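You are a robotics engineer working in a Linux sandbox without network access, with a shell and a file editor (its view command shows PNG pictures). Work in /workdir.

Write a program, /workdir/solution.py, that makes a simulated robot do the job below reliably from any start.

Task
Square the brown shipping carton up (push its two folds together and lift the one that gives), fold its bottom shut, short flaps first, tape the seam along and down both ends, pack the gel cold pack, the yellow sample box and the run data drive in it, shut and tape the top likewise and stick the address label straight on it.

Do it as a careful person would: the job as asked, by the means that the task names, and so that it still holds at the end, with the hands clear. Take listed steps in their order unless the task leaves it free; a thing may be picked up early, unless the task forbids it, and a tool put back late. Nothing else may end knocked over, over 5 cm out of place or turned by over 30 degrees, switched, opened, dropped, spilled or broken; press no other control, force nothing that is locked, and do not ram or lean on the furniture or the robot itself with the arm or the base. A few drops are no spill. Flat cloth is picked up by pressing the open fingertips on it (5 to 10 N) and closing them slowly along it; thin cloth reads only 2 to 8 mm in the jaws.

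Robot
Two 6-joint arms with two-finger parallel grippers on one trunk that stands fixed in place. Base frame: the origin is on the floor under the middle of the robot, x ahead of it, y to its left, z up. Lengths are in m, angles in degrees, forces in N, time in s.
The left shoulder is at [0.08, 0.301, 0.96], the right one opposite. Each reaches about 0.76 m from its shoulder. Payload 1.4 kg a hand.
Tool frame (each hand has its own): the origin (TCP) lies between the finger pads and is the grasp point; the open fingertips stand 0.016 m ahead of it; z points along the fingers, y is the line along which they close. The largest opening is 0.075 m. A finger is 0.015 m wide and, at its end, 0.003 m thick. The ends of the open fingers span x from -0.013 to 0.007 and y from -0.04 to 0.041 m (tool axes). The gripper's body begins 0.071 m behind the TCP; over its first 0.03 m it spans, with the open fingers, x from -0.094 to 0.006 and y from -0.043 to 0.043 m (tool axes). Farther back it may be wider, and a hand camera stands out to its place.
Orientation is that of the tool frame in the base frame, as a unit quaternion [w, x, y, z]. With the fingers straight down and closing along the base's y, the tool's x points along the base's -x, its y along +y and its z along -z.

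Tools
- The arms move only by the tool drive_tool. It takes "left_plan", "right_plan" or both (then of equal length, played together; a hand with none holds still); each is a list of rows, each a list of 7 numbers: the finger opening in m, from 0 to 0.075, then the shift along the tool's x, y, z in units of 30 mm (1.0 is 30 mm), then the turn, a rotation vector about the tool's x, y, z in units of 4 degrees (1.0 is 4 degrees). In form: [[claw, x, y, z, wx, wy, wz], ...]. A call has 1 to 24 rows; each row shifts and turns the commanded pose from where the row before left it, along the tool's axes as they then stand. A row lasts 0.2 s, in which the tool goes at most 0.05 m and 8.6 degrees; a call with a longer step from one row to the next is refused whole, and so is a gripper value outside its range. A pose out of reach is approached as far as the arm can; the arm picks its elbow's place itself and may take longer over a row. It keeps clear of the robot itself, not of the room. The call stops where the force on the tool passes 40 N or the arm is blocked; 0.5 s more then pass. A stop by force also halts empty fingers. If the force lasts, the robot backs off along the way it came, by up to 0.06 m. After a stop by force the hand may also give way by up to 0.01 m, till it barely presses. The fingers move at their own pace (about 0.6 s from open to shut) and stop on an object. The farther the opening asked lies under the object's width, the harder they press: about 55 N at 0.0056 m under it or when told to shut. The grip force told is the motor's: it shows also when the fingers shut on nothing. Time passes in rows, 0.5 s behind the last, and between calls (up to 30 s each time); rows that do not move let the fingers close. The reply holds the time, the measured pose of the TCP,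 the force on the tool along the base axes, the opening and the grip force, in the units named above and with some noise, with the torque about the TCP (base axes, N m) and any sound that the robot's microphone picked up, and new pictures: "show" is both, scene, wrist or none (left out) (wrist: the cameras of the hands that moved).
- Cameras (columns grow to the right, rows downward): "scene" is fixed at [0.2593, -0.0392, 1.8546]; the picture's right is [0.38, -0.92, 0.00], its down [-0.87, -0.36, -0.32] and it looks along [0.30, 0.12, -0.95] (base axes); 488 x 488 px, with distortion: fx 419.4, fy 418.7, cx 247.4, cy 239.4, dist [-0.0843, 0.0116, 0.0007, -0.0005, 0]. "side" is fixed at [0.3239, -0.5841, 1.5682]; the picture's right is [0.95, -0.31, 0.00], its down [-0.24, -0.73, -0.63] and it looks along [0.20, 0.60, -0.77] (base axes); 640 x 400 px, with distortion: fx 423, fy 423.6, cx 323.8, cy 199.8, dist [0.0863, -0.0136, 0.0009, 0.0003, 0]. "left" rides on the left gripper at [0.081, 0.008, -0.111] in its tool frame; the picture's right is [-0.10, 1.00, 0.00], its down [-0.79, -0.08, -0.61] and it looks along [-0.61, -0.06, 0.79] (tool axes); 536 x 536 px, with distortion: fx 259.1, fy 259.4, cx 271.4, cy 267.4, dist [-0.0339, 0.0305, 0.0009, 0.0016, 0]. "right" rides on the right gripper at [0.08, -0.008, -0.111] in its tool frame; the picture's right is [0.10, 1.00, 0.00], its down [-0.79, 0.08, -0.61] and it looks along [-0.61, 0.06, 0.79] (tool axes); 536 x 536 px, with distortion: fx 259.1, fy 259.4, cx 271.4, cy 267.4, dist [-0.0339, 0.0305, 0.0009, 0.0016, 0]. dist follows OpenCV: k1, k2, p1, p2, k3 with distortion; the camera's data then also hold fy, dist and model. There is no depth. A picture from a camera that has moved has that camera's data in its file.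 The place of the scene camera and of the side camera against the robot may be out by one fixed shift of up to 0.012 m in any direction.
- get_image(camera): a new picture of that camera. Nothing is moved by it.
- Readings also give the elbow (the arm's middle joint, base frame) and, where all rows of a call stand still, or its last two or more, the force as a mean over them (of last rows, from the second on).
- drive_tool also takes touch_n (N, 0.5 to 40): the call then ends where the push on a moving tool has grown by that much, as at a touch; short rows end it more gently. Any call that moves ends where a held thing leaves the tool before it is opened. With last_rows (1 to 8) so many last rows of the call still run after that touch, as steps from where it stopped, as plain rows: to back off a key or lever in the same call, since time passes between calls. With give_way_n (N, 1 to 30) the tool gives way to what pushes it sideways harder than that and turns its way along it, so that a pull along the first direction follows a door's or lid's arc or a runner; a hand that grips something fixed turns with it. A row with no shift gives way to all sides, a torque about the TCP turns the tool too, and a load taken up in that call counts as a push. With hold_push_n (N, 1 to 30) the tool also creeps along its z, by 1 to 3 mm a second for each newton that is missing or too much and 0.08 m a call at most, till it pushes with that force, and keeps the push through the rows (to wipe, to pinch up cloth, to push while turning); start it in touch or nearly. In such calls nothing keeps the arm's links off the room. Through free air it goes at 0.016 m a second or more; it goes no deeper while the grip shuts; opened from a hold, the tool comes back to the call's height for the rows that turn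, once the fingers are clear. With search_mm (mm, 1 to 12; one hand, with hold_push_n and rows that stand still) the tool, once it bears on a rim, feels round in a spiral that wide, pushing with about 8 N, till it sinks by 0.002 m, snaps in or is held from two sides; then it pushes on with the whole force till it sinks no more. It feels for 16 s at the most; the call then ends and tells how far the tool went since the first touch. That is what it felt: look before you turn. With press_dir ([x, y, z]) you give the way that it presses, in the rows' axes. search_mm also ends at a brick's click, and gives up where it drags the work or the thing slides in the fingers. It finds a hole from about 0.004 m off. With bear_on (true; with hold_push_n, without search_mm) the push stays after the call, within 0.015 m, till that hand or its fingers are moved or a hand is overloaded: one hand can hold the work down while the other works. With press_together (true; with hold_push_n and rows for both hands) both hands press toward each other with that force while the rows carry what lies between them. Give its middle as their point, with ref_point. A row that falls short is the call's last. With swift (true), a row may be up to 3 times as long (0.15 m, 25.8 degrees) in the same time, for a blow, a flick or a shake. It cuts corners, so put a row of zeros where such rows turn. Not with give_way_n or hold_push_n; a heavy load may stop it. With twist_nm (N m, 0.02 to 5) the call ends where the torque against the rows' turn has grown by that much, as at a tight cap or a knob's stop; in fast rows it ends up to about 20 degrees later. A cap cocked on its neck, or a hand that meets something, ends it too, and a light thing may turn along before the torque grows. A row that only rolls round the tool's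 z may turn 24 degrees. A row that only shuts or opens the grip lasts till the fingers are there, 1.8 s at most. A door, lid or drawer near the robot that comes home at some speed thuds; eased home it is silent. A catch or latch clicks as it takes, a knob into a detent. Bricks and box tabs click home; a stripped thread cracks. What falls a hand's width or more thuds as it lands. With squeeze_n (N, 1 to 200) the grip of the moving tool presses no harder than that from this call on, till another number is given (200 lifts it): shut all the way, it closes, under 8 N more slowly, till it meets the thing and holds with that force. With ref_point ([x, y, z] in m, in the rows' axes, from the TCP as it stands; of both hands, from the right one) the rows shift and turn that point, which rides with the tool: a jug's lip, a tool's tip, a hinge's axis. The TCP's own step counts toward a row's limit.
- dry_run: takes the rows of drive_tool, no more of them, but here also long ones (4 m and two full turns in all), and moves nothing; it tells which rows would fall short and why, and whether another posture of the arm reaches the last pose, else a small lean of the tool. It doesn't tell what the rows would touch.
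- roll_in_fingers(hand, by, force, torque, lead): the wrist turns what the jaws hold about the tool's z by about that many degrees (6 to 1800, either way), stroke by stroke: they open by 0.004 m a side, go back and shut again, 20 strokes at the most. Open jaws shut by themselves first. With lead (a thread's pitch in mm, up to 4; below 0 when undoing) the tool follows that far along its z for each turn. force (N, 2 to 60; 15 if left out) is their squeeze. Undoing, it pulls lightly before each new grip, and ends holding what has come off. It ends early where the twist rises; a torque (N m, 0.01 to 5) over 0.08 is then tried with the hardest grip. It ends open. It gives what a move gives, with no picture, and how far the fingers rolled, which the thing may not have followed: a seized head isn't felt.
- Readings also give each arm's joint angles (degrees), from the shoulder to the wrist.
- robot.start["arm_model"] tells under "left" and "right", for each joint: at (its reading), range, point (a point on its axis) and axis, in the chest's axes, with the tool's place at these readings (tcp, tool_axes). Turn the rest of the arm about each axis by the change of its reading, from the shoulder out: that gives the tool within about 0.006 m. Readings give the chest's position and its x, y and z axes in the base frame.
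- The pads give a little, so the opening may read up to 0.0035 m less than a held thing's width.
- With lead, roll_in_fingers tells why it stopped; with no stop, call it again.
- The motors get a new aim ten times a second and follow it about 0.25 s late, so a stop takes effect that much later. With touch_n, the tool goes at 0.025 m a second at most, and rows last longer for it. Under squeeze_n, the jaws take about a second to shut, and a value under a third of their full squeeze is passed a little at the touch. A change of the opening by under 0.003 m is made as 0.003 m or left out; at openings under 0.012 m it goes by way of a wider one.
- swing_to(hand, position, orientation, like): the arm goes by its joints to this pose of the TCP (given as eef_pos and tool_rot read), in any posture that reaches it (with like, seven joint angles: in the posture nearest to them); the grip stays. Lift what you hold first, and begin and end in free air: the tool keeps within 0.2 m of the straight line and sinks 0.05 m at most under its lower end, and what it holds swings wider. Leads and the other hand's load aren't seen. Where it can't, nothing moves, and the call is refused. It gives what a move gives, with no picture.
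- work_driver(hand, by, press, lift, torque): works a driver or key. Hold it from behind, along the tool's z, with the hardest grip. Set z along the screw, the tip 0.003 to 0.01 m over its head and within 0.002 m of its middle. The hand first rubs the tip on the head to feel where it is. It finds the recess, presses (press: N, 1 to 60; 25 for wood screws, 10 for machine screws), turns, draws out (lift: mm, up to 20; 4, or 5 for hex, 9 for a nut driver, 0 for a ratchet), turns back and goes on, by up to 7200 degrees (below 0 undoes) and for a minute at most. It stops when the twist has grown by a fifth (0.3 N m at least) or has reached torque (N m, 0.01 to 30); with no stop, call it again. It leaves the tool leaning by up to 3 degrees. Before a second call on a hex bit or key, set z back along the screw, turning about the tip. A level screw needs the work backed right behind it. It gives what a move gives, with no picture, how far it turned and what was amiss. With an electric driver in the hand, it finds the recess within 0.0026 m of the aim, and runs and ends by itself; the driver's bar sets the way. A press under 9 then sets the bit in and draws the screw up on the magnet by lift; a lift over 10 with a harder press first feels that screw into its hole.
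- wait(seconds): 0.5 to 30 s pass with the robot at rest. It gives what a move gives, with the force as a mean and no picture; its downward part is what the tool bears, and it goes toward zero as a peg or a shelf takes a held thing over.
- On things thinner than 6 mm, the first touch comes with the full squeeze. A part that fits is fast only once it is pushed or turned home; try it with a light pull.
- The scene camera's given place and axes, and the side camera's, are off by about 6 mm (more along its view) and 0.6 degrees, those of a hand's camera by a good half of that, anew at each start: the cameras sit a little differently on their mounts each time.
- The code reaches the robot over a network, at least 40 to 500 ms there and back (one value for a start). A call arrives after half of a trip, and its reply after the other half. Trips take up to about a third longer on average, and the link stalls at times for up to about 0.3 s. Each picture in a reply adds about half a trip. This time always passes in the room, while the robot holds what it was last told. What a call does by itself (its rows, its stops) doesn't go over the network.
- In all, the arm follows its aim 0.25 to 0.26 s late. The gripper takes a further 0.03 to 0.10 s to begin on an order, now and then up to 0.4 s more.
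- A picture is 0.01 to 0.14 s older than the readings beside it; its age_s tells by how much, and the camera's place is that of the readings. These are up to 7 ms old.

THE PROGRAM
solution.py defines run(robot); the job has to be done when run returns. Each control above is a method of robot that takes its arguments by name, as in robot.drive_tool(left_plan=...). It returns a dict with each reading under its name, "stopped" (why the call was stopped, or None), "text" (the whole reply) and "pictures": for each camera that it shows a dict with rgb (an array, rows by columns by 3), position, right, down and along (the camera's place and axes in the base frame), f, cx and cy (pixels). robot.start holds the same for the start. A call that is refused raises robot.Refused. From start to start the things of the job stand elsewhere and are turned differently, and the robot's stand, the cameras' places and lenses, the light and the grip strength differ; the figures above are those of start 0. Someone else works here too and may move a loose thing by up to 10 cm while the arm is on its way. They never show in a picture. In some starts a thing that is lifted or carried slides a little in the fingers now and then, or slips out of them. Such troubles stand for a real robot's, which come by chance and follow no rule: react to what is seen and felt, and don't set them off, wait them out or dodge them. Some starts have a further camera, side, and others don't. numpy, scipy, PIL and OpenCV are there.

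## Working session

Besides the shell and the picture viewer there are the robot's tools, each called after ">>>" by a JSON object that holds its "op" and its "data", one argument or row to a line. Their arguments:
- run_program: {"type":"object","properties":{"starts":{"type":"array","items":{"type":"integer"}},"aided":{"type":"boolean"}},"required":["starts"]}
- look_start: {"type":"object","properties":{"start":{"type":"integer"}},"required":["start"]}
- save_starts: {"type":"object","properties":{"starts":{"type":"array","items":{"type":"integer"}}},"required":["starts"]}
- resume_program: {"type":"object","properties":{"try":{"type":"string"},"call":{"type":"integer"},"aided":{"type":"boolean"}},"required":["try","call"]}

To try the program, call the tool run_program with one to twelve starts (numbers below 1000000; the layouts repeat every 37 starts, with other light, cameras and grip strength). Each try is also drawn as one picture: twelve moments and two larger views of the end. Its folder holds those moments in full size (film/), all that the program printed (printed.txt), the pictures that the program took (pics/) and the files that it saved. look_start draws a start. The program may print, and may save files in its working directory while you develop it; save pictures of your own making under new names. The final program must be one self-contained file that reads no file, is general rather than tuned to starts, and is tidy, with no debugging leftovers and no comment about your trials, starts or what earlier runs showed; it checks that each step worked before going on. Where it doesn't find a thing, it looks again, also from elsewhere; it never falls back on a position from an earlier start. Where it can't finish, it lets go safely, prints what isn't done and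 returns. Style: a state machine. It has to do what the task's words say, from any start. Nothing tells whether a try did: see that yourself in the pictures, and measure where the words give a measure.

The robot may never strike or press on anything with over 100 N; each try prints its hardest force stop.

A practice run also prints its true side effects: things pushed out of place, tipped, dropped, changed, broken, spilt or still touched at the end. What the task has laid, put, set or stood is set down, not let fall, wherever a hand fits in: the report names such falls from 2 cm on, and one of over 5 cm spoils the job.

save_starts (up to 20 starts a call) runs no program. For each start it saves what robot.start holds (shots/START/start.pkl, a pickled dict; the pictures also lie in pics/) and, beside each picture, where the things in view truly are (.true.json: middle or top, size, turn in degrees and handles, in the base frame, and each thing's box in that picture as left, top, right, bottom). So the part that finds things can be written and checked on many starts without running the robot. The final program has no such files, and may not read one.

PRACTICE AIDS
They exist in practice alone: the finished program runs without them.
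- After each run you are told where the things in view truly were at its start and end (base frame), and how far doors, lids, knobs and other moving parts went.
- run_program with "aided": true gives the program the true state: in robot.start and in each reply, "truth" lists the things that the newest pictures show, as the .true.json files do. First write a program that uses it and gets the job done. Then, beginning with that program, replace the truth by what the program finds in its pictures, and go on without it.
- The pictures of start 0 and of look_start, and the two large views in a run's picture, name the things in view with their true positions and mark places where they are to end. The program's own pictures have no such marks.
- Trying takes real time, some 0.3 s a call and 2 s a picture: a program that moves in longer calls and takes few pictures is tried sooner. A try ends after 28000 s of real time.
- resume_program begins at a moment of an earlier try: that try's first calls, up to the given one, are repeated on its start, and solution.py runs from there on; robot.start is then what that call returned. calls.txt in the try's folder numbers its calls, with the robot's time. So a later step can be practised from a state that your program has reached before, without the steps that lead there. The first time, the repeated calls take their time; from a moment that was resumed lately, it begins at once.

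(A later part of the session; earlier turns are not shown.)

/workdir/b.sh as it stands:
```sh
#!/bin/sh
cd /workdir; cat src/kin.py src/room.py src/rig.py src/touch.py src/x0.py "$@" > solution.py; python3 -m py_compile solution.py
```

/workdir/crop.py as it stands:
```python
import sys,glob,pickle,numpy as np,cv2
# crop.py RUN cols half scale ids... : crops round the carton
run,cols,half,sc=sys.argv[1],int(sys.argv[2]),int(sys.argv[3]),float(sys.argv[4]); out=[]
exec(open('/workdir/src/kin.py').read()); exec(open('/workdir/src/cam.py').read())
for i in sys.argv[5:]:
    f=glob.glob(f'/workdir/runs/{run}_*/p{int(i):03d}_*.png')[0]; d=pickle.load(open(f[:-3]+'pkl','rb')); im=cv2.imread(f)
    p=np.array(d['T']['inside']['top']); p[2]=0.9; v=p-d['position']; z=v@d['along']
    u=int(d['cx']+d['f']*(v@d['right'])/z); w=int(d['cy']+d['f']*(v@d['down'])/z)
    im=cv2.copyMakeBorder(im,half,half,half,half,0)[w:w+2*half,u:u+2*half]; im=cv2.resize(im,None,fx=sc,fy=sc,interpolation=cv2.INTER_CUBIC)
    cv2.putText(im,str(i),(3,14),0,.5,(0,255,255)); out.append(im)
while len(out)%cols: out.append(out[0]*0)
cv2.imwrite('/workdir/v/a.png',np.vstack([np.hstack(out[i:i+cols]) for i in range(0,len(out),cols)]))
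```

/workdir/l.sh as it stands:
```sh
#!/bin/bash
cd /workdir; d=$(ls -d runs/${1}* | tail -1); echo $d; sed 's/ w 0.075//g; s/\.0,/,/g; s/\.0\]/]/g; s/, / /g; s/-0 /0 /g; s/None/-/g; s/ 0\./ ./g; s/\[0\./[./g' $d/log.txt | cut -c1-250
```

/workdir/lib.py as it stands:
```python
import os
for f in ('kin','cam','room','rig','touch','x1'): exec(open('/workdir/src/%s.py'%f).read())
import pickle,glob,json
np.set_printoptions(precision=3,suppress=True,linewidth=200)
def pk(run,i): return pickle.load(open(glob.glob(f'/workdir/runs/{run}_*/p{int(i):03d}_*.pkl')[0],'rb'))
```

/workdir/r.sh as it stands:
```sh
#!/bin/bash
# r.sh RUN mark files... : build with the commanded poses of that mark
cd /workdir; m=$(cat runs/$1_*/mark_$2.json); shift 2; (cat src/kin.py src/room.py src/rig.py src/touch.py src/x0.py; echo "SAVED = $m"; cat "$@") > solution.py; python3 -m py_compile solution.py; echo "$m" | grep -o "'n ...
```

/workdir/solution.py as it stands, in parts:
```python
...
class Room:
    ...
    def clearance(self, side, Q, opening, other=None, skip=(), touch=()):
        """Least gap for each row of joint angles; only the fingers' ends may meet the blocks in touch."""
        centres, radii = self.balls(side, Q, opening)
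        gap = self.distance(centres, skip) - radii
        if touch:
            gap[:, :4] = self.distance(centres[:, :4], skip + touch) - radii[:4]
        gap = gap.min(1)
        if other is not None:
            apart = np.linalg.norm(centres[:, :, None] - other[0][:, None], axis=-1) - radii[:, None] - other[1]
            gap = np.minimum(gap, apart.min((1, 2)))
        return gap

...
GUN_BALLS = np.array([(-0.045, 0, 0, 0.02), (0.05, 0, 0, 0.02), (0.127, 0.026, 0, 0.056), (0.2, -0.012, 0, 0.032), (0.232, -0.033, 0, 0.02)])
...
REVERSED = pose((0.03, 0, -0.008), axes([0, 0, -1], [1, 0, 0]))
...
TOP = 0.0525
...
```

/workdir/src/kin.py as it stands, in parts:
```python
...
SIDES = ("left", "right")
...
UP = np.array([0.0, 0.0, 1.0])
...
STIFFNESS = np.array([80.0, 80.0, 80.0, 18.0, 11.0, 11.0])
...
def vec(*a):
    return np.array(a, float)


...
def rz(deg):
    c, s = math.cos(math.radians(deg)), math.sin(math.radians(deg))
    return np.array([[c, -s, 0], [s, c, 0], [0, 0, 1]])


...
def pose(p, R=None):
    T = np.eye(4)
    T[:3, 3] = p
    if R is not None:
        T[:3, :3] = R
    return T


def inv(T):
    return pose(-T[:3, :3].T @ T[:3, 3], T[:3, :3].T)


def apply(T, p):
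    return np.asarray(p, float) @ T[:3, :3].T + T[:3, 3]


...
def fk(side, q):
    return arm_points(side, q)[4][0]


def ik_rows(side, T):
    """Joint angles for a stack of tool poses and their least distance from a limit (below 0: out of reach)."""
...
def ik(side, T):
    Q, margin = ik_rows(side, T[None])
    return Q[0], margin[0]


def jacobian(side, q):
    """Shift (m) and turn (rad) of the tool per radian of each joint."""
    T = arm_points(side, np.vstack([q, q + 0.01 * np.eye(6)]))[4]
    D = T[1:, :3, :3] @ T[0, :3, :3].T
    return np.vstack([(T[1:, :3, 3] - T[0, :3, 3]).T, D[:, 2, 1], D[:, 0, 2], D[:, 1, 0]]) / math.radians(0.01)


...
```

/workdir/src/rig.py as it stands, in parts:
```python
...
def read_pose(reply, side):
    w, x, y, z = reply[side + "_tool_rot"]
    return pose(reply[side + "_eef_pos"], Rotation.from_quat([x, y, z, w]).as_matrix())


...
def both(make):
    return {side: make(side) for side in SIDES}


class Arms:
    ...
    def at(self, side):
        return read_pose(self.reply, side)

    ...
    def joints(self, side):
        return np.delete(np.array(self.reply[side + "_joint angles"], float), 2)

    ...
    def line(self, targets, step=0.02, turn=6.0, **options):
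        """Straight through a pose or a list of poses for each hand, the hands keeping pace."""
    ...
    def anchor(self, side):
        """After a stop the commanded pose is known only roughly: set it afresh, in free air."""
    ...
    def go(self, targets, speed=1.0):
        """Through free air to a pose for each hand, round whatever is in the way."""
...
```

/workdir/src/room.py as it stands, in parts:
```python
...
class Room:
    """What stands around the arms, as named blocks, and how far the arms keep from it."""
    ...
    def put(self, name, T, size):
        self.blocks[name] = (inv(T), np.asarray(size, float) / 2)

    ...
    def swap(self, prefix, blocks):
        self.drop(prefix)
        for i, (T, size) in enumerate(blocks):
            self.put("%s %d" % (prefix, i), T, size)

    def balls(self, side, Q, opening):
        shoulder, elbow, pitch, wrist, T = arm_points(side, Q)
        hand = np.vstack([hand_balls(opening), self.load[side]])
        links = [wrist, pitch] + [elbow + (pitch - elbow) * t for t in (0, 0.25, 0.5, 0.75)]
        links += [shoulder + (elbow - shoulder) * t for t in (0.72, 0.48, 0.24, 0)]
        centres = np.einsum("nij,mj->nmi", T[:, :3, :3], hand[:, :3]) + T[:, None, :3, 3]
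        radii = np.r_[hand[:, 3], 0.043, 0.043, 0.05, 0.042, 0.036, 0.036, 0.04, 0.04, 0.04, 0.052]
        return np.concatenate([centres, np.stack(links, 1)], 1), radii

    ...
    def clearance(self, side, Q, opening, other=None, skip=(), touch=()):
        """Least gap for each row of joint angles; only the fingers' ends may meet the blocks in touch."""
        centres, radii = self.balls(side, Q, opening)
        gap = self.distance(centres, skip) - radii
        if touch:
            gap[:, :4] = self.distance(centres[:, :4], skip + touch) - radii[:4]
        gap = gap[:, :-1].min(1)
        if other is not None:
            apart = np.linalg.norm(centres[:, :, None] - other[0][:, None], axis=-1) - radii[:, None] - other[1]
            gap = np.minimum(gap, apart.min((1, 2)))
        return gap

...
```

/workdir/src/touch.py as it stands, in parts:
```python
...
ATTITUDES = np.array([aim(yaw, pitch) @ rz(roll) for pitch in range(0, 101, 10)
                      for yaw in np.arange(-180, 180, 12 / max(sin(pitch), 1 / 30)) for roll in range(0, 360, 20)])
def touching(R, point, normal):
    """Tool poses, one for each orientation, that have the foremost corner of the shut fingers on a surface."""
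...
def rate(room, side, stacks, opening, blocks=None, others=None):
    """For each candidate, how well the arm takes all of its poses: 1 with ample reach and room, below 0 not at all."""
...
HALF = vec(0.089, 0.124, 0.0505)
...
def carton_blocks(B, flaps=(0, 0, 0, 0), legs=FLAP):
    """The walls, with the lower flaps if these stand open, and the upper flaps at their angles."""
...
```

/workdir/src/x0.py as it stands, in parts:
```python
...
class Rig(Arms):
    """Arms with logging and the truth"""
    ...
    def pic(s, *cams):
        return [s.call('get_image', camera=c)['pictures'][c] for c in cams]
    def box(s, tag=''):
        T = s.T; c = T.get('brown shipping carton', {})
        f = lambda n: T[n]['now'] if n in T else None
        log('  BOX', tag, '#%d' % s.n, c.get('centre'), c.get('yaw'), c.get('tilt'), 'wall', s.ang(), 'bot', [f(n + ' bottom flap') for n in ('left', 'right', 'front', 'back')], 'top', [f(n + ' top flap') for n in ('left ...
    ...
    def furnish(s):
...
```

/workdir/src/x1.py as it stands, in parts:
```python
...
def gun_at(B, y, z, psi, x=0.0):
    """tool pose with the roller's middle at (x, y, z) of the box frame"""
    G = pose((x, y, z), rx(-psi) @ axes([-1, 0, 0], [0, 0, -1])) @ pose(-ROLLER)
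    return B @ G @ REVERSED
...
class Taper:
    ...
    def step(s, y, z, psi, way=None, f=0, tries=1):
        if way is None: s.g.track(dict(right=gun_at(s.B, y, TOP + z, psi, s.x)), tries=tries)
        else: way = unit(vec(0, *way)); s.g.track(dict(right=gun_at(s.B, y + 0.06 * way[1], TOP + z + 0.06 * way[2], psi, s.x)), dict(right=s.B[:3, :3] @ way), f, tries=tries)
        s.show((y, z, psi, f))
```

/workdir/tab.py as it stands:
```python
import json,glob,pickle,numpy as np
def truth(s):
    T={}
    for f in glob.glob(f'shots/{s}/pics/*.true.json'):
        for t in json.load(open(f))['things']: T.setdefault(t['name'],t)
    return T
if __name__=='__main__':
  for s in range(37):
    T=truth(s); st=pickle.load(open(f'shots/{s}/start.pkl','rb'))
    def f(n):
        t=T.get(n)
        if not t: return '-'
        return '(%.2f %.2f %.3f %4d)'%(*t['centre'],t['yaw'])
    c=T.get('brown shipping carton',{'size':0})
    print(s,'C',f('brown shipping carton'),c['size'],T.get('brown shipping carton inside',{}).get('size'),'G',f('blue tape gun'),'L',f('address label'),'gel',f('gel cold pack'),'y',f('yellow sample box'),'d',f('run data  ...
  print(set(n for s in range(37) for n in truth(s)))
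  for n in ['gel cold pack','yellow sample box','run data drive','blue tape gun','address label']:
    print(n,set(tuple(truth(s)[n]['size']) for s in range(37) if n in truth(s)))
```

```bash
cd /workdir && python3 - <<'E'
s=open('src/room.py').read()
s=s.replace("for t in (0, 0.24, 0.48, 0.72)]","for t in (0.72, 0.48, 0.24, 0)]").replace("0.036, 0.036, 0.052, 0.04, 0.04, 0.04]","0.036, 0.036, 0.04, 0.04, 0.04, 0.052]")
s=s.replace("        gap = gap.min(1)\n","        gap = gap[:, :-1].min(1)\n")
open('src/room.py','w').write(s)
E
grep -n "0.052\|gap\[:, :-1\]" src/room.py
cat > /tmp/s1.py <<'E'
exec(open('/workdir/lib.py').read())
import sys,time
room=Room()
room.load['right']=np.column_stack([apply(inv(REVERSED),GUN_BALLS[:,:3]),GUN_BALLS[:,3]])
room.put('table', pose((0.7, 0, 0.69)), (1.0, 2, 0.1))
def right(B,psi):
    T=np.array([gun_at(B,y,TOP+z,psi) for y,z in ((0.1,0.012),(0.14,0.012),(0.136,-0.06),(0.15,-0.06))])
    Q,m=ik_rows('right',T)
    sh=room.balls('left',vec(-30,0,90,0,90,0),0)
    return Q,min(m.min()/15,room.clearance('right',Q,0.022,(sh[0][:,-1:],sh[1][-1:]),skip=('carton',)).min()/0.02)
A=ATTITUDES[(ATTITUDES[:,2,2]<-0.6)][::5]
def left(B,Q):
    c,r=room.balls('right',Q[[0,1,3]],0.022); other=(c.reshape(1,-1,3),np.tile(r,3))
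    best=(-9,)
    for p in ((0.06,-0.09),(0.06,-0.02),(0.0,-0.09)):
        T=touching(A,apply(B,(*p,TOP)),UP); v=rate(room,'left',[T],0,None,[other]); i=v.argmax()
        best=max(best,(v[i],p,tuple(A[i][:,2].round(1))))
    return best
for zc,name in ((0.8755,'inverted'),(0.7935,'upright')):
  print(name)
  for yaw in (10,20,30,45,60):
    row=[]
    for x in (0.38,0.45,0.52):
      for y in (-0.12,-0.05,0.02,0.09):
        B=pose((x,y,zc),rz(yaw)); room.swap('carton',[(B,2*HALF)]); out=[]
        for p in (57,75,92):
            Q,v=right(B,p)
            out.append((min(v,left(B,Q)[0]) if v>0 else v,p))
        row.append('%4.1f/%d'%max(out) if max(out)[0]>-1 else '   -   ')
      row.append('|')
    print('%3d'%yaw,*row,flush=True)
E
time python3 /tmp/s1.py
```

```text
7:             (-0.042, y, -0.052, 0.018), (-0.018, 0.019, -0.090, 0.027), (-0.070, 0.019, -0.090, 0.027)]
37:        radii = np.r_[hand[:, 3], 0.043, 0.043, 0.05, 0.042, 0.036, 0.036, 0.04, 0.04, 0.04, 0.052]
55:        gap = gap[:, :-1].min(1)
inverted
 10    -    -0.7/75    -       -    |  0.8/92 -0.7/57    -       -    |  0.5/92 -1.0/57    -       -    |
 20 -0.6/75    -    -0.6/57    -    | -0.6/75 -0.9/75 -0.3/57    -    |  1.1/92  0.4/75    -       -    |
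 30  0.1/75    -       -       -    | -0.3/75 -0.7/75    -       -    | -0.2/75 -0.3/75 -0.5/75    -    |
 45  1.7/57  0.5/57 -0.8/57 -0.8/57 |  0.7/75 -0.1/57 -0.1/57    -    |  0.7/75  0.7/75 -0.7/75 -0.4/75 |
 60  0.8/57  1.6/57  1.8/57 -0.5/57 |  0.8/57  1.6/57  1.0/57 -0.8/57 |  0.9/57  1.3/57  0.6/57 -0.2/75 |
upright
 10 -0.4/57 -0.4/57    -       -    |  0.7/75  0.8/57    -       -    |  0.9/75 -0.2/57    -       -    |
 20 -0.1/57 -0.9/57    -       -    |  0.1/57 -0.4/57 -0.1/57    -    |  1.1/75  1.0/75 -0.8/57    -    |
 30 -0.1/57 -0.1/57    -       -    |  0.2/57  0.0/57    -       -    | -0.9/75 -0.1/57 -0.1/57    -    |
 45    -       -       -       -    |  0.1/57  0.1/57  0.0/57    -    |  0.3/57  0.4/57  0.3/57 -0.4/57 |
 60    -       -       -       -    | -0.9/57 -0.1/57 -0.1/57 -0.4/57 | -0.7/57  0.0/57  0.6/57  0.5/57 |
real	0m1.522s
user	0m1.552s
sys	0m0.089s
```

```bash
cd /workdir && cat > src/e17.py <<'E'

def run(robot):
    g = Rig(robot); g.furnish(); B = g.B(); t = Taper(g, B); g.room.swap('carton', carton_blocks(B, [90] * 4))
    g.anchor('right'); D = (0, -1)
    t.x = 0.062
    for a in ((-0.11, 0.05, -33), (-0.11, 0.025, -33), (-0.11, 0.012, -33, D, 6), (-0.11, 0.012, -33, D, 6), (-0.07, 0.012, -33, D, 6), (-0.05, 0.012, -42, D, 6), (-0.03, 0.012, -50, D, 6), (-0.03, 0.012, -58, D, 6), (-0.03, 0.04, -50), (-0.02, 0.11, 0),
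              (0.03, 0.05, 78), (0.03, 0.025, 78), (0.03, 0.012, 78, D, 6), (0.03, 0.012, 78, D, 6), (0.07, 0.012, 78, D, 6), (0.07, 0.04, 70), (0.07, 0.06, 60), (0.07, 0.08, 50), (0.07, 0.1, 30), (0.05, 0.12, 20)): t.step(*a)
    g.pic('side'); t.x = -0.042; y = -0.115
    t.step(y, 0.05, 20); t.step(y, 0.025, 20)
    for gap in (0.02, 0.03, 0.04, 0.05, 0):
        t.step(y, 0.012, 20, D, 6); y += 0.018; t.step(y, 0.012, 20, D, 6); t.step(y, 0.012, 20, D, -3); y += gap; t.step(y, 0.02, 20)
    t.step(0.0, 0.13, 0); t.x = 0.008; t.step(-0.17, 0.06, -30); g.pic('side')
    for a in ((-0.165, -0.085, -40), (-0.15, -0.085, -40), (-0.14, -0.085, -40), (-0.135, -0.08, -40), (-0.13, -0.06, -40), (-0.125, -0.04, -40), (-0.17, -0.04, -40)): t.step(*a)
    g.pic('side')
E
./r.sh 036 cut src/x1.py src/e17.py && python3 mock.py 3
```

```text
'n': 350
sim time 84
!! margin #352 right -4.0 [13.0, 67.0, 14.0, 9.0, 57.0, 33.0]
!! margin #354 right -4.0 [13.0, 69.0, 14.0, 7.0, 57.0, 33.0]
!! margin #356 right -4.0 [13.0, 71.0, 14.0, 5.0, 57.0, 33.0]
!! margin #358 right -0.503 [13.0, 66.0, 27.0, -3.0, 57.0, 33.0]
!! margin #370 right -4.0 [35.0, 51.0, 14.0, 25.0, 79.0, 0.0]
!! margin #390 right -4.0 [53.0, 50.0, 14.0, 26.0, 97.0, -20.0]
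!! margin #439 right -4.0 [6.0, 64.0, 14.0, 12.0, 50.0, 30.0]
!! margin #442 right -0.199 [6.0, 59.0, 28.0, 3.0, 50.0, 31.0]
```

```bash
cd /workdir && sed -i 's/t.x = 0.062/t.x = -0.043/; s/t.x = -0.042; y/t.x = 0.055; y/; s/t.step(0.0, 0.13, 0); t.x = 0.008; t.step(-0.17, 0.06, -30)/t.x = 0.008; t.step(0.0, 0.08, 0); t.step(-0.16, 0.04, -10)/' src/e17.py && ./r.sh 036 cut src/x1.py src/e17.py && python3 mock.py 3
```

```text
'n': 350
sim time 83
ok
```

>>> {"op": "resume_program", "data": {
  "try": "036_start3",
  "call": 350,
  "aided": true
}}

```text
start 3: the program ran to its end; ended at 698 s after 106 calls; force stops 0; side effects: parcel gun is still touched; picture: runs/037_start3/film.png
truly, at the start (base frame, m): brown shipping carton middle [0.489, 0.168, 0.742], turned -91.0 degrees; gel cold pack middle [0.426, 0.609, 0.757], turned -134.0 degrees; brown shipping carton inside top [0.444, 0.168, 0.828], turned -91.0 degrees; yellow sample box middle [0.485, 0.538, 0.765], turned -137.0 degrees; run data drive middle [0.544, 0.467, 0.754], turned -141.0 degrees; address label middle [0.391, -0.358, 0.821], turned -88.0 degrees; brown shipping carton back bottom flap middle [0.392, -0.001, 0.752], turned to 0.0 degrees (shut 90.0, open 0.0); brown shipping carton right bottom flap middle [0.396, -0.036, 0.745], turned to -0.0 degrees (shut 90.0, open 0.0); brown shipping carton front bottom flap middle [0.395, 0.169, 0.742], turned to 0.0 degrees (shut 90.0, open 0.0); brown shipping carton back wall middle [0.486, -0.002, 0.752], turned to 178.0 degrees (shut 90.0, open 0.0); brown shipping carton left bottom flap middle [0.399, 0.204, 0.749], turned to 0.0 degrees (shut 90.0, open 0.0); blue tape gun middle [0.43, -0.203, 0.774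], turned 12.0 degrees; brown shipping carton left wall middle [0.489, 0.203, 0.749], turned to 2.0 degrees (shut 90.0, open 0.0); brown shipping carton back top flap middle [0.58, -0.004, 0.752], turned to 0.0 degrees (shut 90.0, open 0.0); outgoing goods board middle [0.485, 0.538, 0.742], turned -140.0 degrees; brown shipping carton front top flap middle [0.583, 0.166, 0.742], turned to 0.0 degrees (shut 90.0, open 0.0)
truly, at the end (base frame, m): brown shipping carton middle [0.397, 0.07, 0.876], turned -44.0 degrees; gel cold pack middle [0.426, 0.609, 0.757], turned -134.0 degrees; brown shipping carton inside top [0.456, 0.133, 0.921], turned -44.0 degrees; yellow sample box middle [0.485, 0.538, 0.765], turned -137.0 degrees; run data drive middle [0.544, 0.467, 0.754], turned -141.0 degrees; address label middle [0.391, -0.358, 0.821], turned -88.0 degrees; blue tape gun middle [0.712, -0.106, 0.988], turned 131.0 degrees; outgoing goods board middle [0.485, 0.538, 0.742], turned -140.0 degrees; brown shipping carton right bottom flap middle [0.517, 0.078, 0.923], turned to 90.3 degrees (shut 90.0, open 0.0); brown shipping carton left wall middle [0.37, 0.215, 0.876], turned to 87.8 degrees (shut 90.0, open 0.0); brown shipping carton left bottom flap middle [0.4, 0.185, 0.916], turned to 100.1 degrees (shut 90.0, open 0.0); brown shipping carton left top flap middle [0.37, 0.215, 0.787], turned to 0.0 degrees (shut 90.0, open 0.0); brown shipping carton back wall middle [0.521, 0.192, 0.876], turned to 92.2 degrees (shut 90.0, open 0.0); brown shipping carton back bottom flap middle [0.491, 0.161, 0.927], turned to 90.3 degrees (shut 90.0, open 0.0); brown shipping carton front bottom flap middle [0.426, 0.102, 0.927], turned to 90.3 degrees (shut 90.0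, open 0.0); teal lab t-shirt middle [0.753, 0.607, 0.784], its own corners (two of the hem, then the upper outer ends) [[0.76, 0.513, 0.743], [0.735, 0.617, 0.742], [0.881, 0.525, 0.752], [0.693, 0.539, 0.741]], the middle of its top edge [0.786, 0.716, 0.744], 12% lying open
truly, parts that move: brown shipping carton back bottom flap turns from 90 (shut) to 0 (open) degrees: 0 at the start, 0 to 90.3 on the way, 90.3 at the end; brown shipping carton right bottom flap turns from 90 (shut) to 0 (open) degrees: -0 at the start, -0 to 91 on the way, 90.3 at the end; brown shipping carton front bottom flap turns from 90 (shut) to 0 (open) degrees: 0 at the start, 0 to 90.4 on the way, 90.3 at the end; brown shipping carton back wall turns from 90 (shut) to 0 (open) degrees: 178 at the start, 92.2 to 178 on the way, 92.2 at the end; brown shipping carton left bottom flap turns from 90 (shut) to 0 (open) degrees: 0 at the start, 0 to 100.2 on the way, 100.1 at the end; brown shipping carton left wall turns from 90 (shut) to 0 (open) degrees: 2 at the start, 2 to 87.8 on the way, 87.8 at the end; brown shipping carton back top flap turns from 90 (shut) to 0 (open) degrees: 0 at the start, 0 to 1.1 on the way, 0.8 at the end; brown shipping carton front top flap turns from 90 (shut) to 0 (open) degrees: 0 at the start, 0 to 2.2 on the way, 1.3 at the end
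```

```bash
cd /workdir; ./l.sh | sed 's/ h \[.*\] box \[0 0 .046\]//; s/ #[0-9]* at//'; ls runs/037_start3/*side.png; python3 crop.py 037 3 80 3 $(ls runs/037_start3/*side.png | sed 's/.*\/p0*//; s/_.*//')
```

```text
runs/037_start3
(-0.11 .05 -33 0) [-0.046 -0.113 .034] F [1 0 0]
(-0.11 .025 -33 0) [-0.039 -0.112 .034] F [1 0 -1]
(-0.11 .012 -33 6) [-0.044 -0.109 .005] F [1 0 -1]
(-0.11 .012 -33 6) [-0.036 -0.107 .004] F [1 0 -5]
(-0.07 .012 -33 6) [-0.036 -0.072 .003] F [0 0 -5]
(-0.05 .012 -42 6) [-0.044 -0.049 .002] F [0 0 -6]
(-0.03 .012 -50 6) [-0.035 -0.05 .006] F [0 3 -7]
(-0.03 .012 -58 6) [-0.042 -0.027 .007] F [-1 2 -5] h [-10 5 7] box [0 .047 .046]
(-0.03 .04 -50 0) [-0.054 -0.022 .006] F [-1 0 -1] h [-10 6 6] box [-0.001 .047 .046]
(-0.02 .11 0 0) [-0.06 -0.008 .086] F [0 0 2] h [-8 9 4] box [-0.001 .047 .046]
(0.03 .05 78 0) [-0.045 .035 .052] F [1 0 0] h [-11 7 1] box [-0.001 .047 .046]
(0.03 .025 78 0) [-0.039 .033 .033] F [1 -1 -1] h [-11 6 0] box [-0.001 .047 .046]
(0.03 .012 78 6) [-0.038 .028 .02] F [1 -1 -4] h [-11 6 0] box [-0.001 .047 .046]
(0.03 .012 78 6) [-0.039 .028 .018] F [0 0 -5] h [-12 7 1] box [-0.001 .047 .046]
(0.07 .012 78 6) [-0.047 .062 .019] F [0 1 -6] h [-10 5 1] box [-0.001 .047 .046]
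(0.07 .04 70 0) [-0.047 .074 .019] F [1 0 -4] h [-12 9 -1] box [-0.001 .047 .046]
(0.07 .06 60 0) [-0.05 .084 .02] F [0 0 1] h [-12 11 -1] box [-0.001 .047 .046]
(0.07 .08 50 0) [-0.046 .068 .08] F [1 0 1] h [-11 13 -1] box [-0.001 .047 .046]
(0.07 .1 30 0) [-0.045 .066 .098] F [0 0 2] h [-9 15 0] box [-0.001 .047 .046]
(0.05 .12 20 0) [-0.046 .047 .117] F [0 0 2] h [-8 15 2] box [-0.001 .047 .046]
(-0.115 .05 20 0) [.046 -0.111 .055] F [5 -1 -1] h [-7 12 3] box [-0.001 .047 .046]
(-0.115 .025 20 0) [.058 -0.115 .036] F [7 -2 -3] h [-8 11 3] box [-0.001 .047 .046]
(-0.115 .012 20 6) [.056 -0.113 .015] F [6 -2 -3] h [-7 10 3] box [-0.001 .047 .046]
(-0.097 .012 20 6) [.053 -0.105 -0.012] F [4 0 -1] h [-9 7 3] box [0 .052 .046]
(-0.097 .012 20 -3) [.054 -0.101 -0.011] F [-1 1 3] h [-9 8 2] box [.001 .055 .046]
(-0.077 .02 20 0) [.057 -0.072 .022] F [-1 1 3] h [-7 9 1] box [.002 .061 .046]
(-0.077 .012 20 6) [.073 -0.077 .011] F [1 0 -2] h [-9 11 3] box [.002 .061 .046]
(-0.059 .012 20 6) [.071 -0.072 .011] F [-3 1 -2] h [-8 8 4] box [.002 .061 .046]
(-0.059 .012 20 -3) [.03 -0.051 .012] F [3 0 -2] h [-8 8 3] box [.002 .061 .046]
(-0.028999999999999998 .02 20 0) [.047 -0.024 .017] F [6 -1 -3] h [-8 9 3] box [.002 .061 .046]
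(-0.028999999999999998 .012 20 6) [.064 -0.026 .012] F [5 -1 -4] h [-8 9 3] box [.002 .061 .046]
(-0.011 .012 20 6) [.066 -0.02 .012] F [2 0 -3] h [-9 8 3] box [.002 .061 .046]
(-0.011 .012 20 -3) [.036 -0.012 .017] F [3 0 -1] h [-8 9 3] box [.002 .061 .046]
(0.029 .02 20 0) [.051 .034 .021] F [5 0 -2] h [-9 10 1] box [.002 .061 .046]
(0.029 .012 20 6) [.067 .03 .013] F [3 -1 -2] h [-8 11 2] box [.002 .061 .046]
(0.047 .012 20 6) [.065 .042 .012] F [2 0 -4] h [-9 9 2] box [.002 .061 .046]
(0.047 .012 20 -3) [.036 .047 .017] F [3 0 -1] h [-8 9 1] box [.002 .061 .046]
(0.097 .02 20 0) [.053 .098 .027] F [6 0 -3] h [-9 12 1] box [.002 .061 .046]
(0.097 .012 20 6) [.061 .1 .014] F [5 0 -3] h [-9 10 0] box [.002 .061 .046]
(0.115 .012 20 6) [.061 .115 .014] F [6 0 -5] h [-9 10 1] box [.002 .061 .046]
(0.115 .012 20 -3) [.046 .112 .03] F [3 0 -1] h [-8 10 1] box [.002 .061 .046]
(0.115 .02 20 0) [.058 .116 .016] F [1 0 0] h [-8 10 -1] box [.002 .061 .046]
(0 .08 0 0) [.006 0 .064] F [-1 0 3] h [-7 12 3] box [.002 .061 .046]
(-0.16 .04 -10 0) [.009 -0.163 .057] F [2 0 -0] h [-7 10 5] box [.002 .061 .046]
(-0.165 -0.085 -40 0) [.009 -0.169 -0.086] F [1 0 -0] h [-8 9 4] box [.002 .061 .046]
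(-0.15 -0.085 -40 0) [.004 -0.155 -0.103] F [1 0 2] h [-10 6 3] box [.002 .061 .046]
(-0.14 -0.085 -40 0) [.01 -0.139 -0.08] F [1 0 1] h [-10 7 4] box [.002 .061 .046]
(-0.135 -0.08 -40 0) [.006 -0.135 -0.081] F [1 0 1] h [-9 6 4] box [.002 .061 .046]
(-0.13 -0.06 -40 0) [.011 -0.131 -0.057] F [0 0 1] h [-10 7 5] box [.002 .061 .046]
(-0.125 -0.04 -40 0) [.004 -0.122 -0.047] F [1 0 2] h [-9 6 3] box [.002 .061 .046]
(-0.17 -0.04 -40 0) [.014 -0.169 -0.021] F [0 0 -1] h [-7 6 1] box [.002 .061 .046]
runs/037_start3/p021_side.png
runs/037_start3/p046_side.png
runs/037_start3/p054_side.png
```

View /workdir/v/a.png

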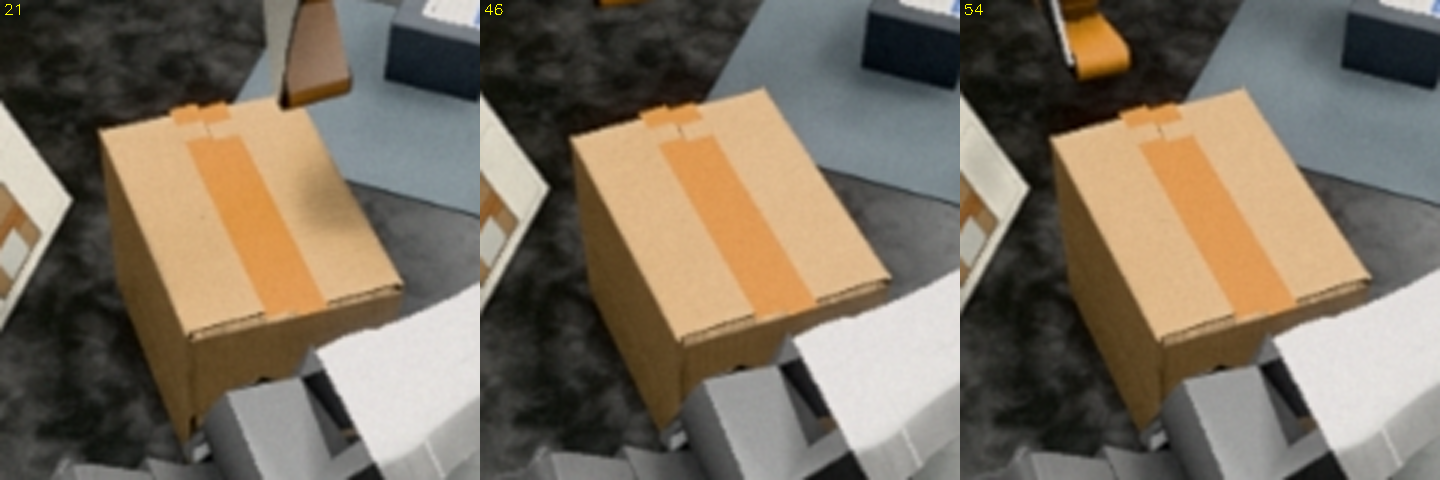

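```bash
cd /workdir
python3 - <<'E'
exec(open('/workdir/lib.py').read())
fs=sorted(glob.glob('/workdir/runs/037_*/p*_scene.pkl')); prev=None
mid=apply(inv(REVERSED),(0.11,0.005,0)); X=[]
for f in fs:
    d=pickle.load(open(f,'rb')); T=read_pose(d['r'],'right'); q=ik('right',T)[0]; qc=ik('right',d['cmd']['right'])[0]
    J=jacobian('right',q); w=np.r_[4.3*UP,np.cross(apply(T,mid)-T[:3,3],4.3*UP)]; tau=J.T@w
    read=-J.T@np.r_[d['r']['right_wrist_force'],d['r']['right_moment']]
    if prev is not None:
        X.append((qc-q,read))
        if d['n'] in (353,355,371,373,375,387,389,391,394,396) or d['n']>438: print(d['n'],'move',(q-prev).round(1),'lag-grav',(qc-q-np.degrees(tau/STIFFNESS)).round(1),'tau-grav',(read-tau).round(2))
    prev=q
X=np.array(X)
for j in range(6):
    A=np.c_[np.radians(X[:,0,j]),np.ones(len(X))]; c=np.linalg.lstsq(A,X[:,1,j],rcond=None)[0]; print(j,c,np.std(A@c-X[:,1,j]).round(3))
E
```

```text
355 move [-0.1 -0.1  3.  -6.7 -0.7  2.2] lag-grav [-0.2  0.6  1.2 -3.  -0.4  0.4] tau-grav [ 0.15  0.73  0.95  0.39 -0.28 -0.07]
371 move [ 22.4 -22.1 -14.6  35.5  21.1 -48.8] lag-grav [ 0.3 -0.8 -0.4 -1.7  0.5 -0.7] tau-grav [-0.69  0.14 -0.17 -0.16  0.27 -0.1 ]
373 move [ 44.4  13.6  29.3 -49.6  46.7 -74.8] lag-grav [ 0.2  1.4 -0.9 -2.6  0.2 -1.5] tau-grav [ 0.71  1.04 -0.25  0.12 -0.62  0.02]
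375 move [ 0.1  5.2  0.6 -5.4 -0.1 -3.7] lag-grav [ 0.   1.5  0.2 -2.1  0.  -1.2] tau-grav [ 0.41  0.9   0.76  0.31 -0.05  0.05]
387 move [-3.4 -7.1 -5.   7.6 -2.8  4. ] lag-grav [-0.3 -0.4 -1.1 -0.7 -0.3 -0. ] tau-grav [ 0.16 -1.16 -0.91 -0.38 -0.02 -0.06]
389 move [-9.6 -5.  -8.8 14.5 -9.9 19.5] lag-grav [-0.2 -0.5 -0.8 -1.  -0.1 -0.1] tau-grav [-0.13 -0.35  0.42  0.35  0.16 -0.09]
391 move [-8.8 -1.4 -6.2  7.7 -8.5 10.3] lag-grav [-0.1 -0.7 -0.5 -1.8 -0.1 -0.2] tau-grav [ 0.03 -0.5  -0.54 -0.26 -0.05 -0.11]
394 move [-20.9  21.6 -15.8  -6.1 -21.    0.7] lag-grav [-0.1  1.2 -1.2 -3.  -0.1 -0.5] tau-grav [-0.4  -0.34 -0.36 -0.2   0.07 -0.11]
396 move [-0.2  0.4  5.3 -7.3 -0.2 -0.1] lag-grav [-0.1  1.5  0.1 -3.4  0.  -0.8] tau-grav [ 0.08  1.45  1.26  0.61 -0.07 -0.02]
440 move [-23.1  17.4 -20.6  -0.4 -23.3  10.1] lag-grav [-0.2  0.9 -0.8 -1.9 -0.5  0.2] tau-grav [-0.77 -0.34 -1.33 -0.99  0.74 -0.17]
443 move [ -9.4  27.8  -4.5 -22.3  -9.9  29.3] lag-grav [-0.3  1.  -0.6 -2.4 -0.1  0.2] tau-grav [-0.07 -0.83 -0.52 -0.27  0.03 -0.01]
445 move [ 0.3 -1.2  7.1 -4.1  0.9  1.5] lag-grav [ 0.4 -1.3  0.  -1.5  0.6 -0. ] tau-grav [ 0.99 -0.81  0.21 -0.02 -0.93  0.16]
447 move [ 1.6 -4.3  3.7 -0.6  1.3  0.1] lag-grav [ 0.2 -1.4  1.1 -2.   0.5 -0.2] tau-grav [ 1.22 -0.14  0.19  0.05 -0.44  0.05]
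449 move [ 0.1 -1.4  2.8 -0.8  0.  -0.1] lag-grav [ 0.4 -1.5  0.9 -1.9  0.9 -0.4] tau-grav [-0.24 -0.06 -0.08 -0.07  0.06 -0.06]
451 move [ 0.6 -2.9  0.2  1.2  0.8 -0.1] lag-grav [ 0.3 -1.2  0.7 -0.6  0.7 -0.4] tau-grav [ 0.48 -0.92 -0.02 -0.03 -0.52  0.12]
453 move [ 0.3 -1.6 -0.   4.3  0.1  0.1] lag-grav [ 0.4 -1.6  0.1 -1.1  1.1 -0.6] tau-grav [ 0.33 -1.2  -0.78 -0.31 -0.05  0.07]
455 move [ -2.8   9.6 -24.   11.2  -2.3  -0.4] lag-grav [-0.2  0.   1.1 -2.   0.1 -0.2] tau-grav [-1.57  0.51 -0.49 -0.41  1.47 -0.23]
0 [55.725  0.011] 0.497
1 [46.998 -0.867] 0.851
2 [55.288 -0.111] 0.764
3 [ 6.984 -0.175] 0.556
4 [ 2.186 -0.06 ] 0.357
5 [9.516 0.024] 0.112
```

```bash
cd /workdir && sed -i 's/STIFFNESS = .*/STIFFNESS = np.array([80.0, 80.0, 80.0, 10.0, 10.0, 10.0])/' src/kin.py && cat > src/e18.py <<'E'

def run(robot):
    g = Rig(robot); g.room.put('table', pose((0.7, 0, 0.75)), (1.0, 2, 0.1)); out = []
    for q in ([-10, 0, 90, 40, 90, 0], [-10, 30, 60, 20, 70, 40], [-20, 20, 100, -20, 120, -40], [-20, 45, 45, 0, 90, 0], [0, -20, 110, 70, 90, 70]):
        q = vec(*q); g.go(both(lambda k: fk(k, q - 4)))
        for d in (0, 4, 0, 0.5, 1, 1.5, 2, 2.5, 3, -4, 0, 0):
            was = both(g.joints); g.line(both(lambda k: fk(k, q + d)))
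            out.append([[q + d, was[k], g.joints(k), ik(k, g.at(k))[0]] for k in SIDES])
    np.save('fr.npy', np.array(out))
E
./b.sh src/e18.py && python3 mock.py 3
```

```text
sim time 89
ok
```

>>> {"op": "run_program", "data": {
  "starts": [3,46,104]
}}

```text
start 3: the program ran to its end; ended at 100 s after 65 calls; force stops 0; side effects: none; picture: runs/038_start3/film.png
truly, at the start (base frame, m): brown shipping carton middle [0.489, 0.168, 0.742], turned -91.0 degrees; gel cold pack middle [0.426, 0.609, 0.757], turned -134.0 degrees; brown shipping carton inside top [0.444, 0.168, 0.828], turned -91.0 degrees; yellow sample box middle [0.485, 0.538, 0.765], turned -137.0 degrees; run data drive middle [0.544, 0.467, 0.754], turned -141.0 degrees; address label middle [0.391, -0.358, 0.821], turned -88.0 degrees; brown shipping carton back bottom flap middle [0.392, -0.001, 0.752], turned to 0.0 degrees (shut 90.0, open 0.0); brown shipping carton right bottom flap middle [0.396, -0.036, 0.745], turned to -0.0 degrees (shut 90.0, open 0.0); brown shipping carton front bottom flap middle [0.395, 0.169, 0.742], turned to 0.0 degrees (shut 90.0, open 0.0); brown shipping carton back wall middle [0.486, -0.002, 0.752], turned to 178.0 degrees (shut 90.0, open 0.0); brown shipping carton left bottom flap middle [0.399, 0.204, 0.749], turned to 0.0 degrees (shut 90.0, open 0.0); blue tape gun middle [0.43, -0.203, 0.774], turned 12.0 degrees; brown shipping carton left wall middle [0.489, 0.203, 0.749], turned to 2.0 degrees (shut 90.0, open 0.0); brown shipping carton back top flap middle [0.58, -0.004, 0.752], turned to 0.0 degrees (shut 90.0, open 0.0); outgoing goods board middle [0.485, 0.538, 0.742], turned -140.0 degrees; brown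 shipping carton front top flap middle [0.583, 0.166, 0.742], turned to 0.0 degrees (shut 90.0, open 0.0)
truly, at the end (base frame, m): brown shipping carton middle [0.489, 0.168, 0.742], turned -91.0 degrees; gel cold pack middle [0.426, 0.609, 0.757], turned -134.0 degrees; brown shipping carton inside top [0.444, 0.168, 0.828], turned -91.0 degrees; yellow sample box middle [0.485, 0.538, 0.765], turned -137.0 degrees; run data drive middle [0.544, 0.467, 0.754], turned -141.0 degrees; address label middle [0.391, -0.358, 0.821], turned -88.0 degrees; label feeder middle [0.417, -0.357, 0.782], turned -88.0 degrees; brown shipping carton left bottom flap middle [0.399, 0.204, 0.749], turned to 0.0 degrees (shut 90.0, open 0.0); blue tape gun middle [0.43, -0.203, 0.774], turned 12.0 degrees; brown shipping carton front bottom flap middle [0.395, 0.169, 0.742], turned to 0.0 degrees (shut 90.0, open 0.0); packing tool board middle [0.443, -0.281, 0.742], turned -88.0 degrees; brown shipping carton left wall middle [0.489, 0.203, 0.749], turned to 2.0 degrees (shut 90.0, open 0.0); brown shipping carton right bottom flap middle [0.396, -0.036, 0.745], turned to -0.0 degrees (shut 90.0, open 0.0); brown shipping carton back bottom flap middle [0.392, -0.001, 0.752], turned to 0.0 degrees (shut 90.0, open 0.0); brown shipping carton left top flap middle [0.579, 0.201, 0.749], turned to 0.0 degrees (shut 90.0, open 0.0); brown shipping carton front top flap middle [0.583, 0.166, 0.742], turned to 0.0 degrees (shut 90.0, open 0.0)
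truly, parts that move: brown shipping carton back bottom flap turns from 90 (shut) to 0 (open) degrees: 0 at the start, 0 to 0 on the way, 0 at the end; brown shipping carton right bottom flap turns from 90 (shut) to 0 (open) degrees: -0 at the start, -0 to -0 on the way, -0 at the end; brown shipping carton front bottom flap turns from 90 (shut) to 0 (open) degrees: 0 at the start, 0 to 0 on the way, 0 at the end; brown shipping carton back wall turns from 90 (shut) to 0 (open) degrees: 178 at the start, 178 to 178 on the way, 178 at the end; brown shipping carton left bottom flap turns from 90 (shut) to 0 (open) degrees: 0 at the start, 0 to 0 on the way, 0 at the end; brown shipping carton left wall turns from 90 (shut) to 0 (open) degrees: 2 at the start, 2 to 2 on the way, 2 at the end; brown shipping carton back top flap turns from 90 (shut) to 0 (open) degrees: 0 at the start, 0 to 0 on the way, 0 at the end; brown shipping carton front top flap turns from 90 (shut) to 0 (open) degrees: 0 at the start, 0 to 0 on the way, 0 at the end

start 46: the program ran to its end; ended at 97 s after 65 calls; force stops 0; side effects: none; picture: runs/038_start46/film.png
truly, at the start (base frame, m): brown shipping carton middle [0.45, -0.016, 0.742], turned -91.0 degrees; gel cold pack middle [0.51, 0.203, 0.757], turned 25.0 degrees; brown shipping carton inside top [0.406, -0.015, 0.828], turned -91.0 degrees; yellow sample box middle [0.481, 0.29, 0.765], turned 21.0 degrees; run data drive middle [0.453, 0.378, 0.754], turned 17.0 degrees; address label middle [0.33, -0.529, 0.821], turned -94.0 degrees; brown shipping carton back bottom flap middle [0.353, -0.184, 0.752], turned to 0.0 degrees (shut 90.0, open 0.0); brown shipping carton right bottom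 flap middle [0.356, -0.219, 0.745], turned to -0.0 degrees (shut 90.0, open 0.0); brown shipping carton front bottom flap middle [0.356, -0.014, 0.742], turned to 0.0 degrees (shut 90.0, open 0.0); brown shipping carton back wall middle [0.447, -0.185, 0.752], turned to 178.0 degrees (shut 90.0, open 0.0); brown shipping carton left bottom flap middle [0.361, 0.021, 0.749], turned to 0.0 degrees (shut 90.0, open 0.0); brown shipping carton left wall middle [0.451, 0.019, 0.749], turned to 2.0 degrees (shut 90.0, open 0.0); blue tape gun middle [0.384, -0.378, 0.774], turned 6.0 degrees; brown shipping carton back top flap middle [0.54, -0.187, 0.752], turned to 0.0 degrees (shut 90.0, open 0.0); brown shipping carton front top flap middle [0.544, -0.018, 0.742], turned to 0.0 degrees (shut 90.0, open 0.0); brown shipping carton left top flap middle [0.541, 0.018, 0.749], turned to 0.0 degrees (shut 90.0, open 0.0)
truly, at the end (base frame, m): brown shipping carton middle [0.45, -0.016, 0.742], turned -91.0 degrees; gel cold pack middle [0.51, 0.203, 0.757], turned 25.0 degrees; brown shipping carton inside top [0.406, -0.015, 0.828], turned -91.0 degrees; yellow sample box middle [0.481, 0.29, 0.765], turned 21.0 degrees; run data drive middle [0.453, 0.378, 0.754], turned 17.0 degrees; address label middle [0.33, -0.529, 0.821], turned -94.0 degrees; brown shipping carton back bottom flap middle [0.353, -0.184, 0.752], turned to 0.0 degrees (shut 90.0, open 0.0); brown shipping carton right bottom flap middle [0.356, -0.219, 0.745], turned to -0.0 degrees (shut 90.0, open 0.0); blue tape gun middle [0.384, -0.378, 0.774], turned 6.0 degrees; brown shipping carton back wall middle [0.447, -0.185, 0.752], turned to 178.0 degrees (shut 90.0, open 0.0); outgoing goods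 board middle [0.481, 0.29, 0.742], turned 18.0 degrees; packing tool board middle [0.39, -0.458, 0.742], turned -94.0 degrees; label feeder middle [0.356, -0.53, 0.782], turned -94.0 degrees; brown shipping carton left bottom flap middle [0.361, 0.021, 0.749], turned to 0.0 degrees (shut 90.0, open 0.0); brown shipping carton back top flap middle [0.54, -0.187, 0.752], turned to 0.0 degrees (shut 90.0, open 0.0); brown shipping carton front bottom flap middle [0.356, -0.014, 0.742], turned to 0.0 degrees (shut 90.0, open 0.0)
truly, parts that move: brown shipping carton back bottom flap turns from 90 (shut) to 0 (open) degrees: 0 at the start, 0 to 0 on the way, 0 at the end; brown shipping carton right bottom flap turns from 90 (shut) to 0 (open) degrees: -0 at the start, -0 to -0 on the way, -0 at the end; brown shipping carton front bottom flap turns from 90 (shut) to 0 (open) degrees: 0 at the start, 0 to 0 on the way, 0 at the end; brown shipping carton back wall turns from 90 (shut) to 0 (open) degrees: 178 at the start, 178 to 178 on the way, 178 at the end; brown shipping carton left bottom flap turns from 90 (shut) to 0 (open) degrees: 0 at the start, 0 to 0 on the way, 0 at the end; brown shipping carton left wall turns from 90 (shut) to 0 (open) degrees: 2 at the start, 2 to 2 on the way, 2 at the end; brown shipping carton back top flap turns from 90 (shut) to 0 (open) degrees: 0 at the start, 0 to 0 on the way, 0 at the end; brown shipping carton front top flap turns from 90 (shut) to 0 (open) degrees: 0 at the start, 0 to 0 on the way, 0 at the end

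start 104: the program ran to its end; ended at 93 s after 65 calls; force stops 0; side effects: none; picture: runs/038_start104/film.png
truly, at the start (base frame, m): brown shipping carton middle [0.444, 0.11, 0.742], turned -94.0 degrees; gel cold pack middle [0.444, 0.357, 0.757], turned 18.0 degrees; brown shipping carton inside top [0.399, 0.113, 0.828], turned -94.0 degrees; yellow sample box middle [0.426, 0.448, 0.765], turned 14.0 degrees; run data drive middle [0.409, 0.538, 0.754], turned 10.0 degrees; address label middle [0.361, -0.408, 0.821], turned -94.0 degrees; label feeder middle [0.387, -0.41, 0.782], turned -94.0 degrees; packing tool board middle [0.421, -0.337, 0.742], turned -94.0 degrees; outgoing goods board middle [0.426, 0.448, 0.742], turned 11.0 degrees; blue tape gun middle [0.416, -0.257, 0.774], turned 6.0 degrees; brown shipping carton left bottom flap middle [0.356, 0.151, 0.749], turned to 0.0 degrees (shut 90.0, open 0.0); brown shipping carton left wall middle [0.446, 0.145, 0.749], turned to 2.0 degrees (shut 90.0, open 0.0); brown shipping carton front bottom flap middle [0.35, 0.116, 0.742], turned to 0.0 degrees (shut 90.0, open 0.0); brown shipping carton left top flap middle [0.536, 0.139, 0.749], turned to 0.0 degrees (shut 90.0, open 0.0); brown shipping carton right bottom flap middle [0.34, -0.088, 0.745], turned to -0.0 degrees (shut 90.0, open 0.0); brown shipping carton right wall middle [0.43, -0.095, 0.745], turned to 2.0 degrees (shut 90.0, open 0.0)
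truly, at the end (base frame, m): brown shipping carton middle [0.444, 0.11, 0.742], turned -94.0 degrees; gel cold pack middle [0.444, 0.357, 0.757], turned 18.0 degrees; brown shipping carton inside top [0.399, 0.113, 0.828], turned -94.0 degrees; yellow sample box middle [0.426, 0.448, 0.765], turned 14.0 degrees; run data drive middle [0.409, 0.538, 0.754], turned 10.0 degrees; address label middle [0.361, -0.408, 0.821], turned -94.0 degrees; blue tape gun middle [0.416, -0.257, 0.774], turned 6.0 degrees; label feeder middle [0.387, -0.41, 0.782], turned -94.0 degrees; brown shipping carton left bottom flap middle [0.356, 0.151, 0.749], turned to 0.0 degrees (shut 90.0, open 0.0); brown shipping carton front bottom flap middle [0.35, 0.116, 0.742], turned to 0.0 degrees (shut 90.0, open 0.0); packing tool board middle [0.421, -0.337, 0.742], turned -94.0 degrees; brown shipping carton left wall middle [0.446, 0.145, 0.749], turned to 2.0 degrees (shut 90.0, open 0.0); brown shipping carton right bottom flap middle [0.34, -0.088, 0.745], turned to -0.0 degrees (shut 90.0, open 0.0); brown shipping carton back bottom flap middle [0.338, -0.053, 0.752], turned to 0.0 degrees (shut 90.0, open 0.0); outgoing goods board middle [0.426, 0.448, 0.742], turned 11.0 degrees; brown shipping carton back wall middle [0.432, -0.059, 0.752], turned to 178.0 degrees (shut 90.0, open 0.0)
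truly, parts that move: brown shipping carton left bottom flap turns from 90 (shut) to 0 (open) degrees: 0 at the start, 0 to 0 on the way, 0 at the end; brown shipping carton left wall turns from 90 (shut) to 0 (open) degrees: 2 at the start, 2 to 2 on the way, 2 at the end; brown shipping carton front bottom flap turns from 90 (shut) to 0 (open) degrees: 0 at the start, 0 to 0 on the way, 0 at the end; brown shipping carton left top flap turns from 90 (shut) to 0 (open) degrees: 0 at the start, 0 to 0 on the way, 0 at the end; brown shipping carton right bottom flap turns from 90 (shut) to 0 (open) degrees: -0 at the start, -0 to -0 on the way, -0 at the end; brown shipping carton right wall turns from 90 (shut) to 0 (open) degrees: 2 at the start, 2 to 2 on the way, 2 at the end; brown shipping carton front top flap turns from 90 (shut) to 0 (open) degrees: 0 at the start, 0 to 0 on the way, 0 at the end; brown shipping carton back top flap turns from 90 (shut) to 0 (open) degrees: 0 at the start, 0 to 0 on the way, 0 at the end
```

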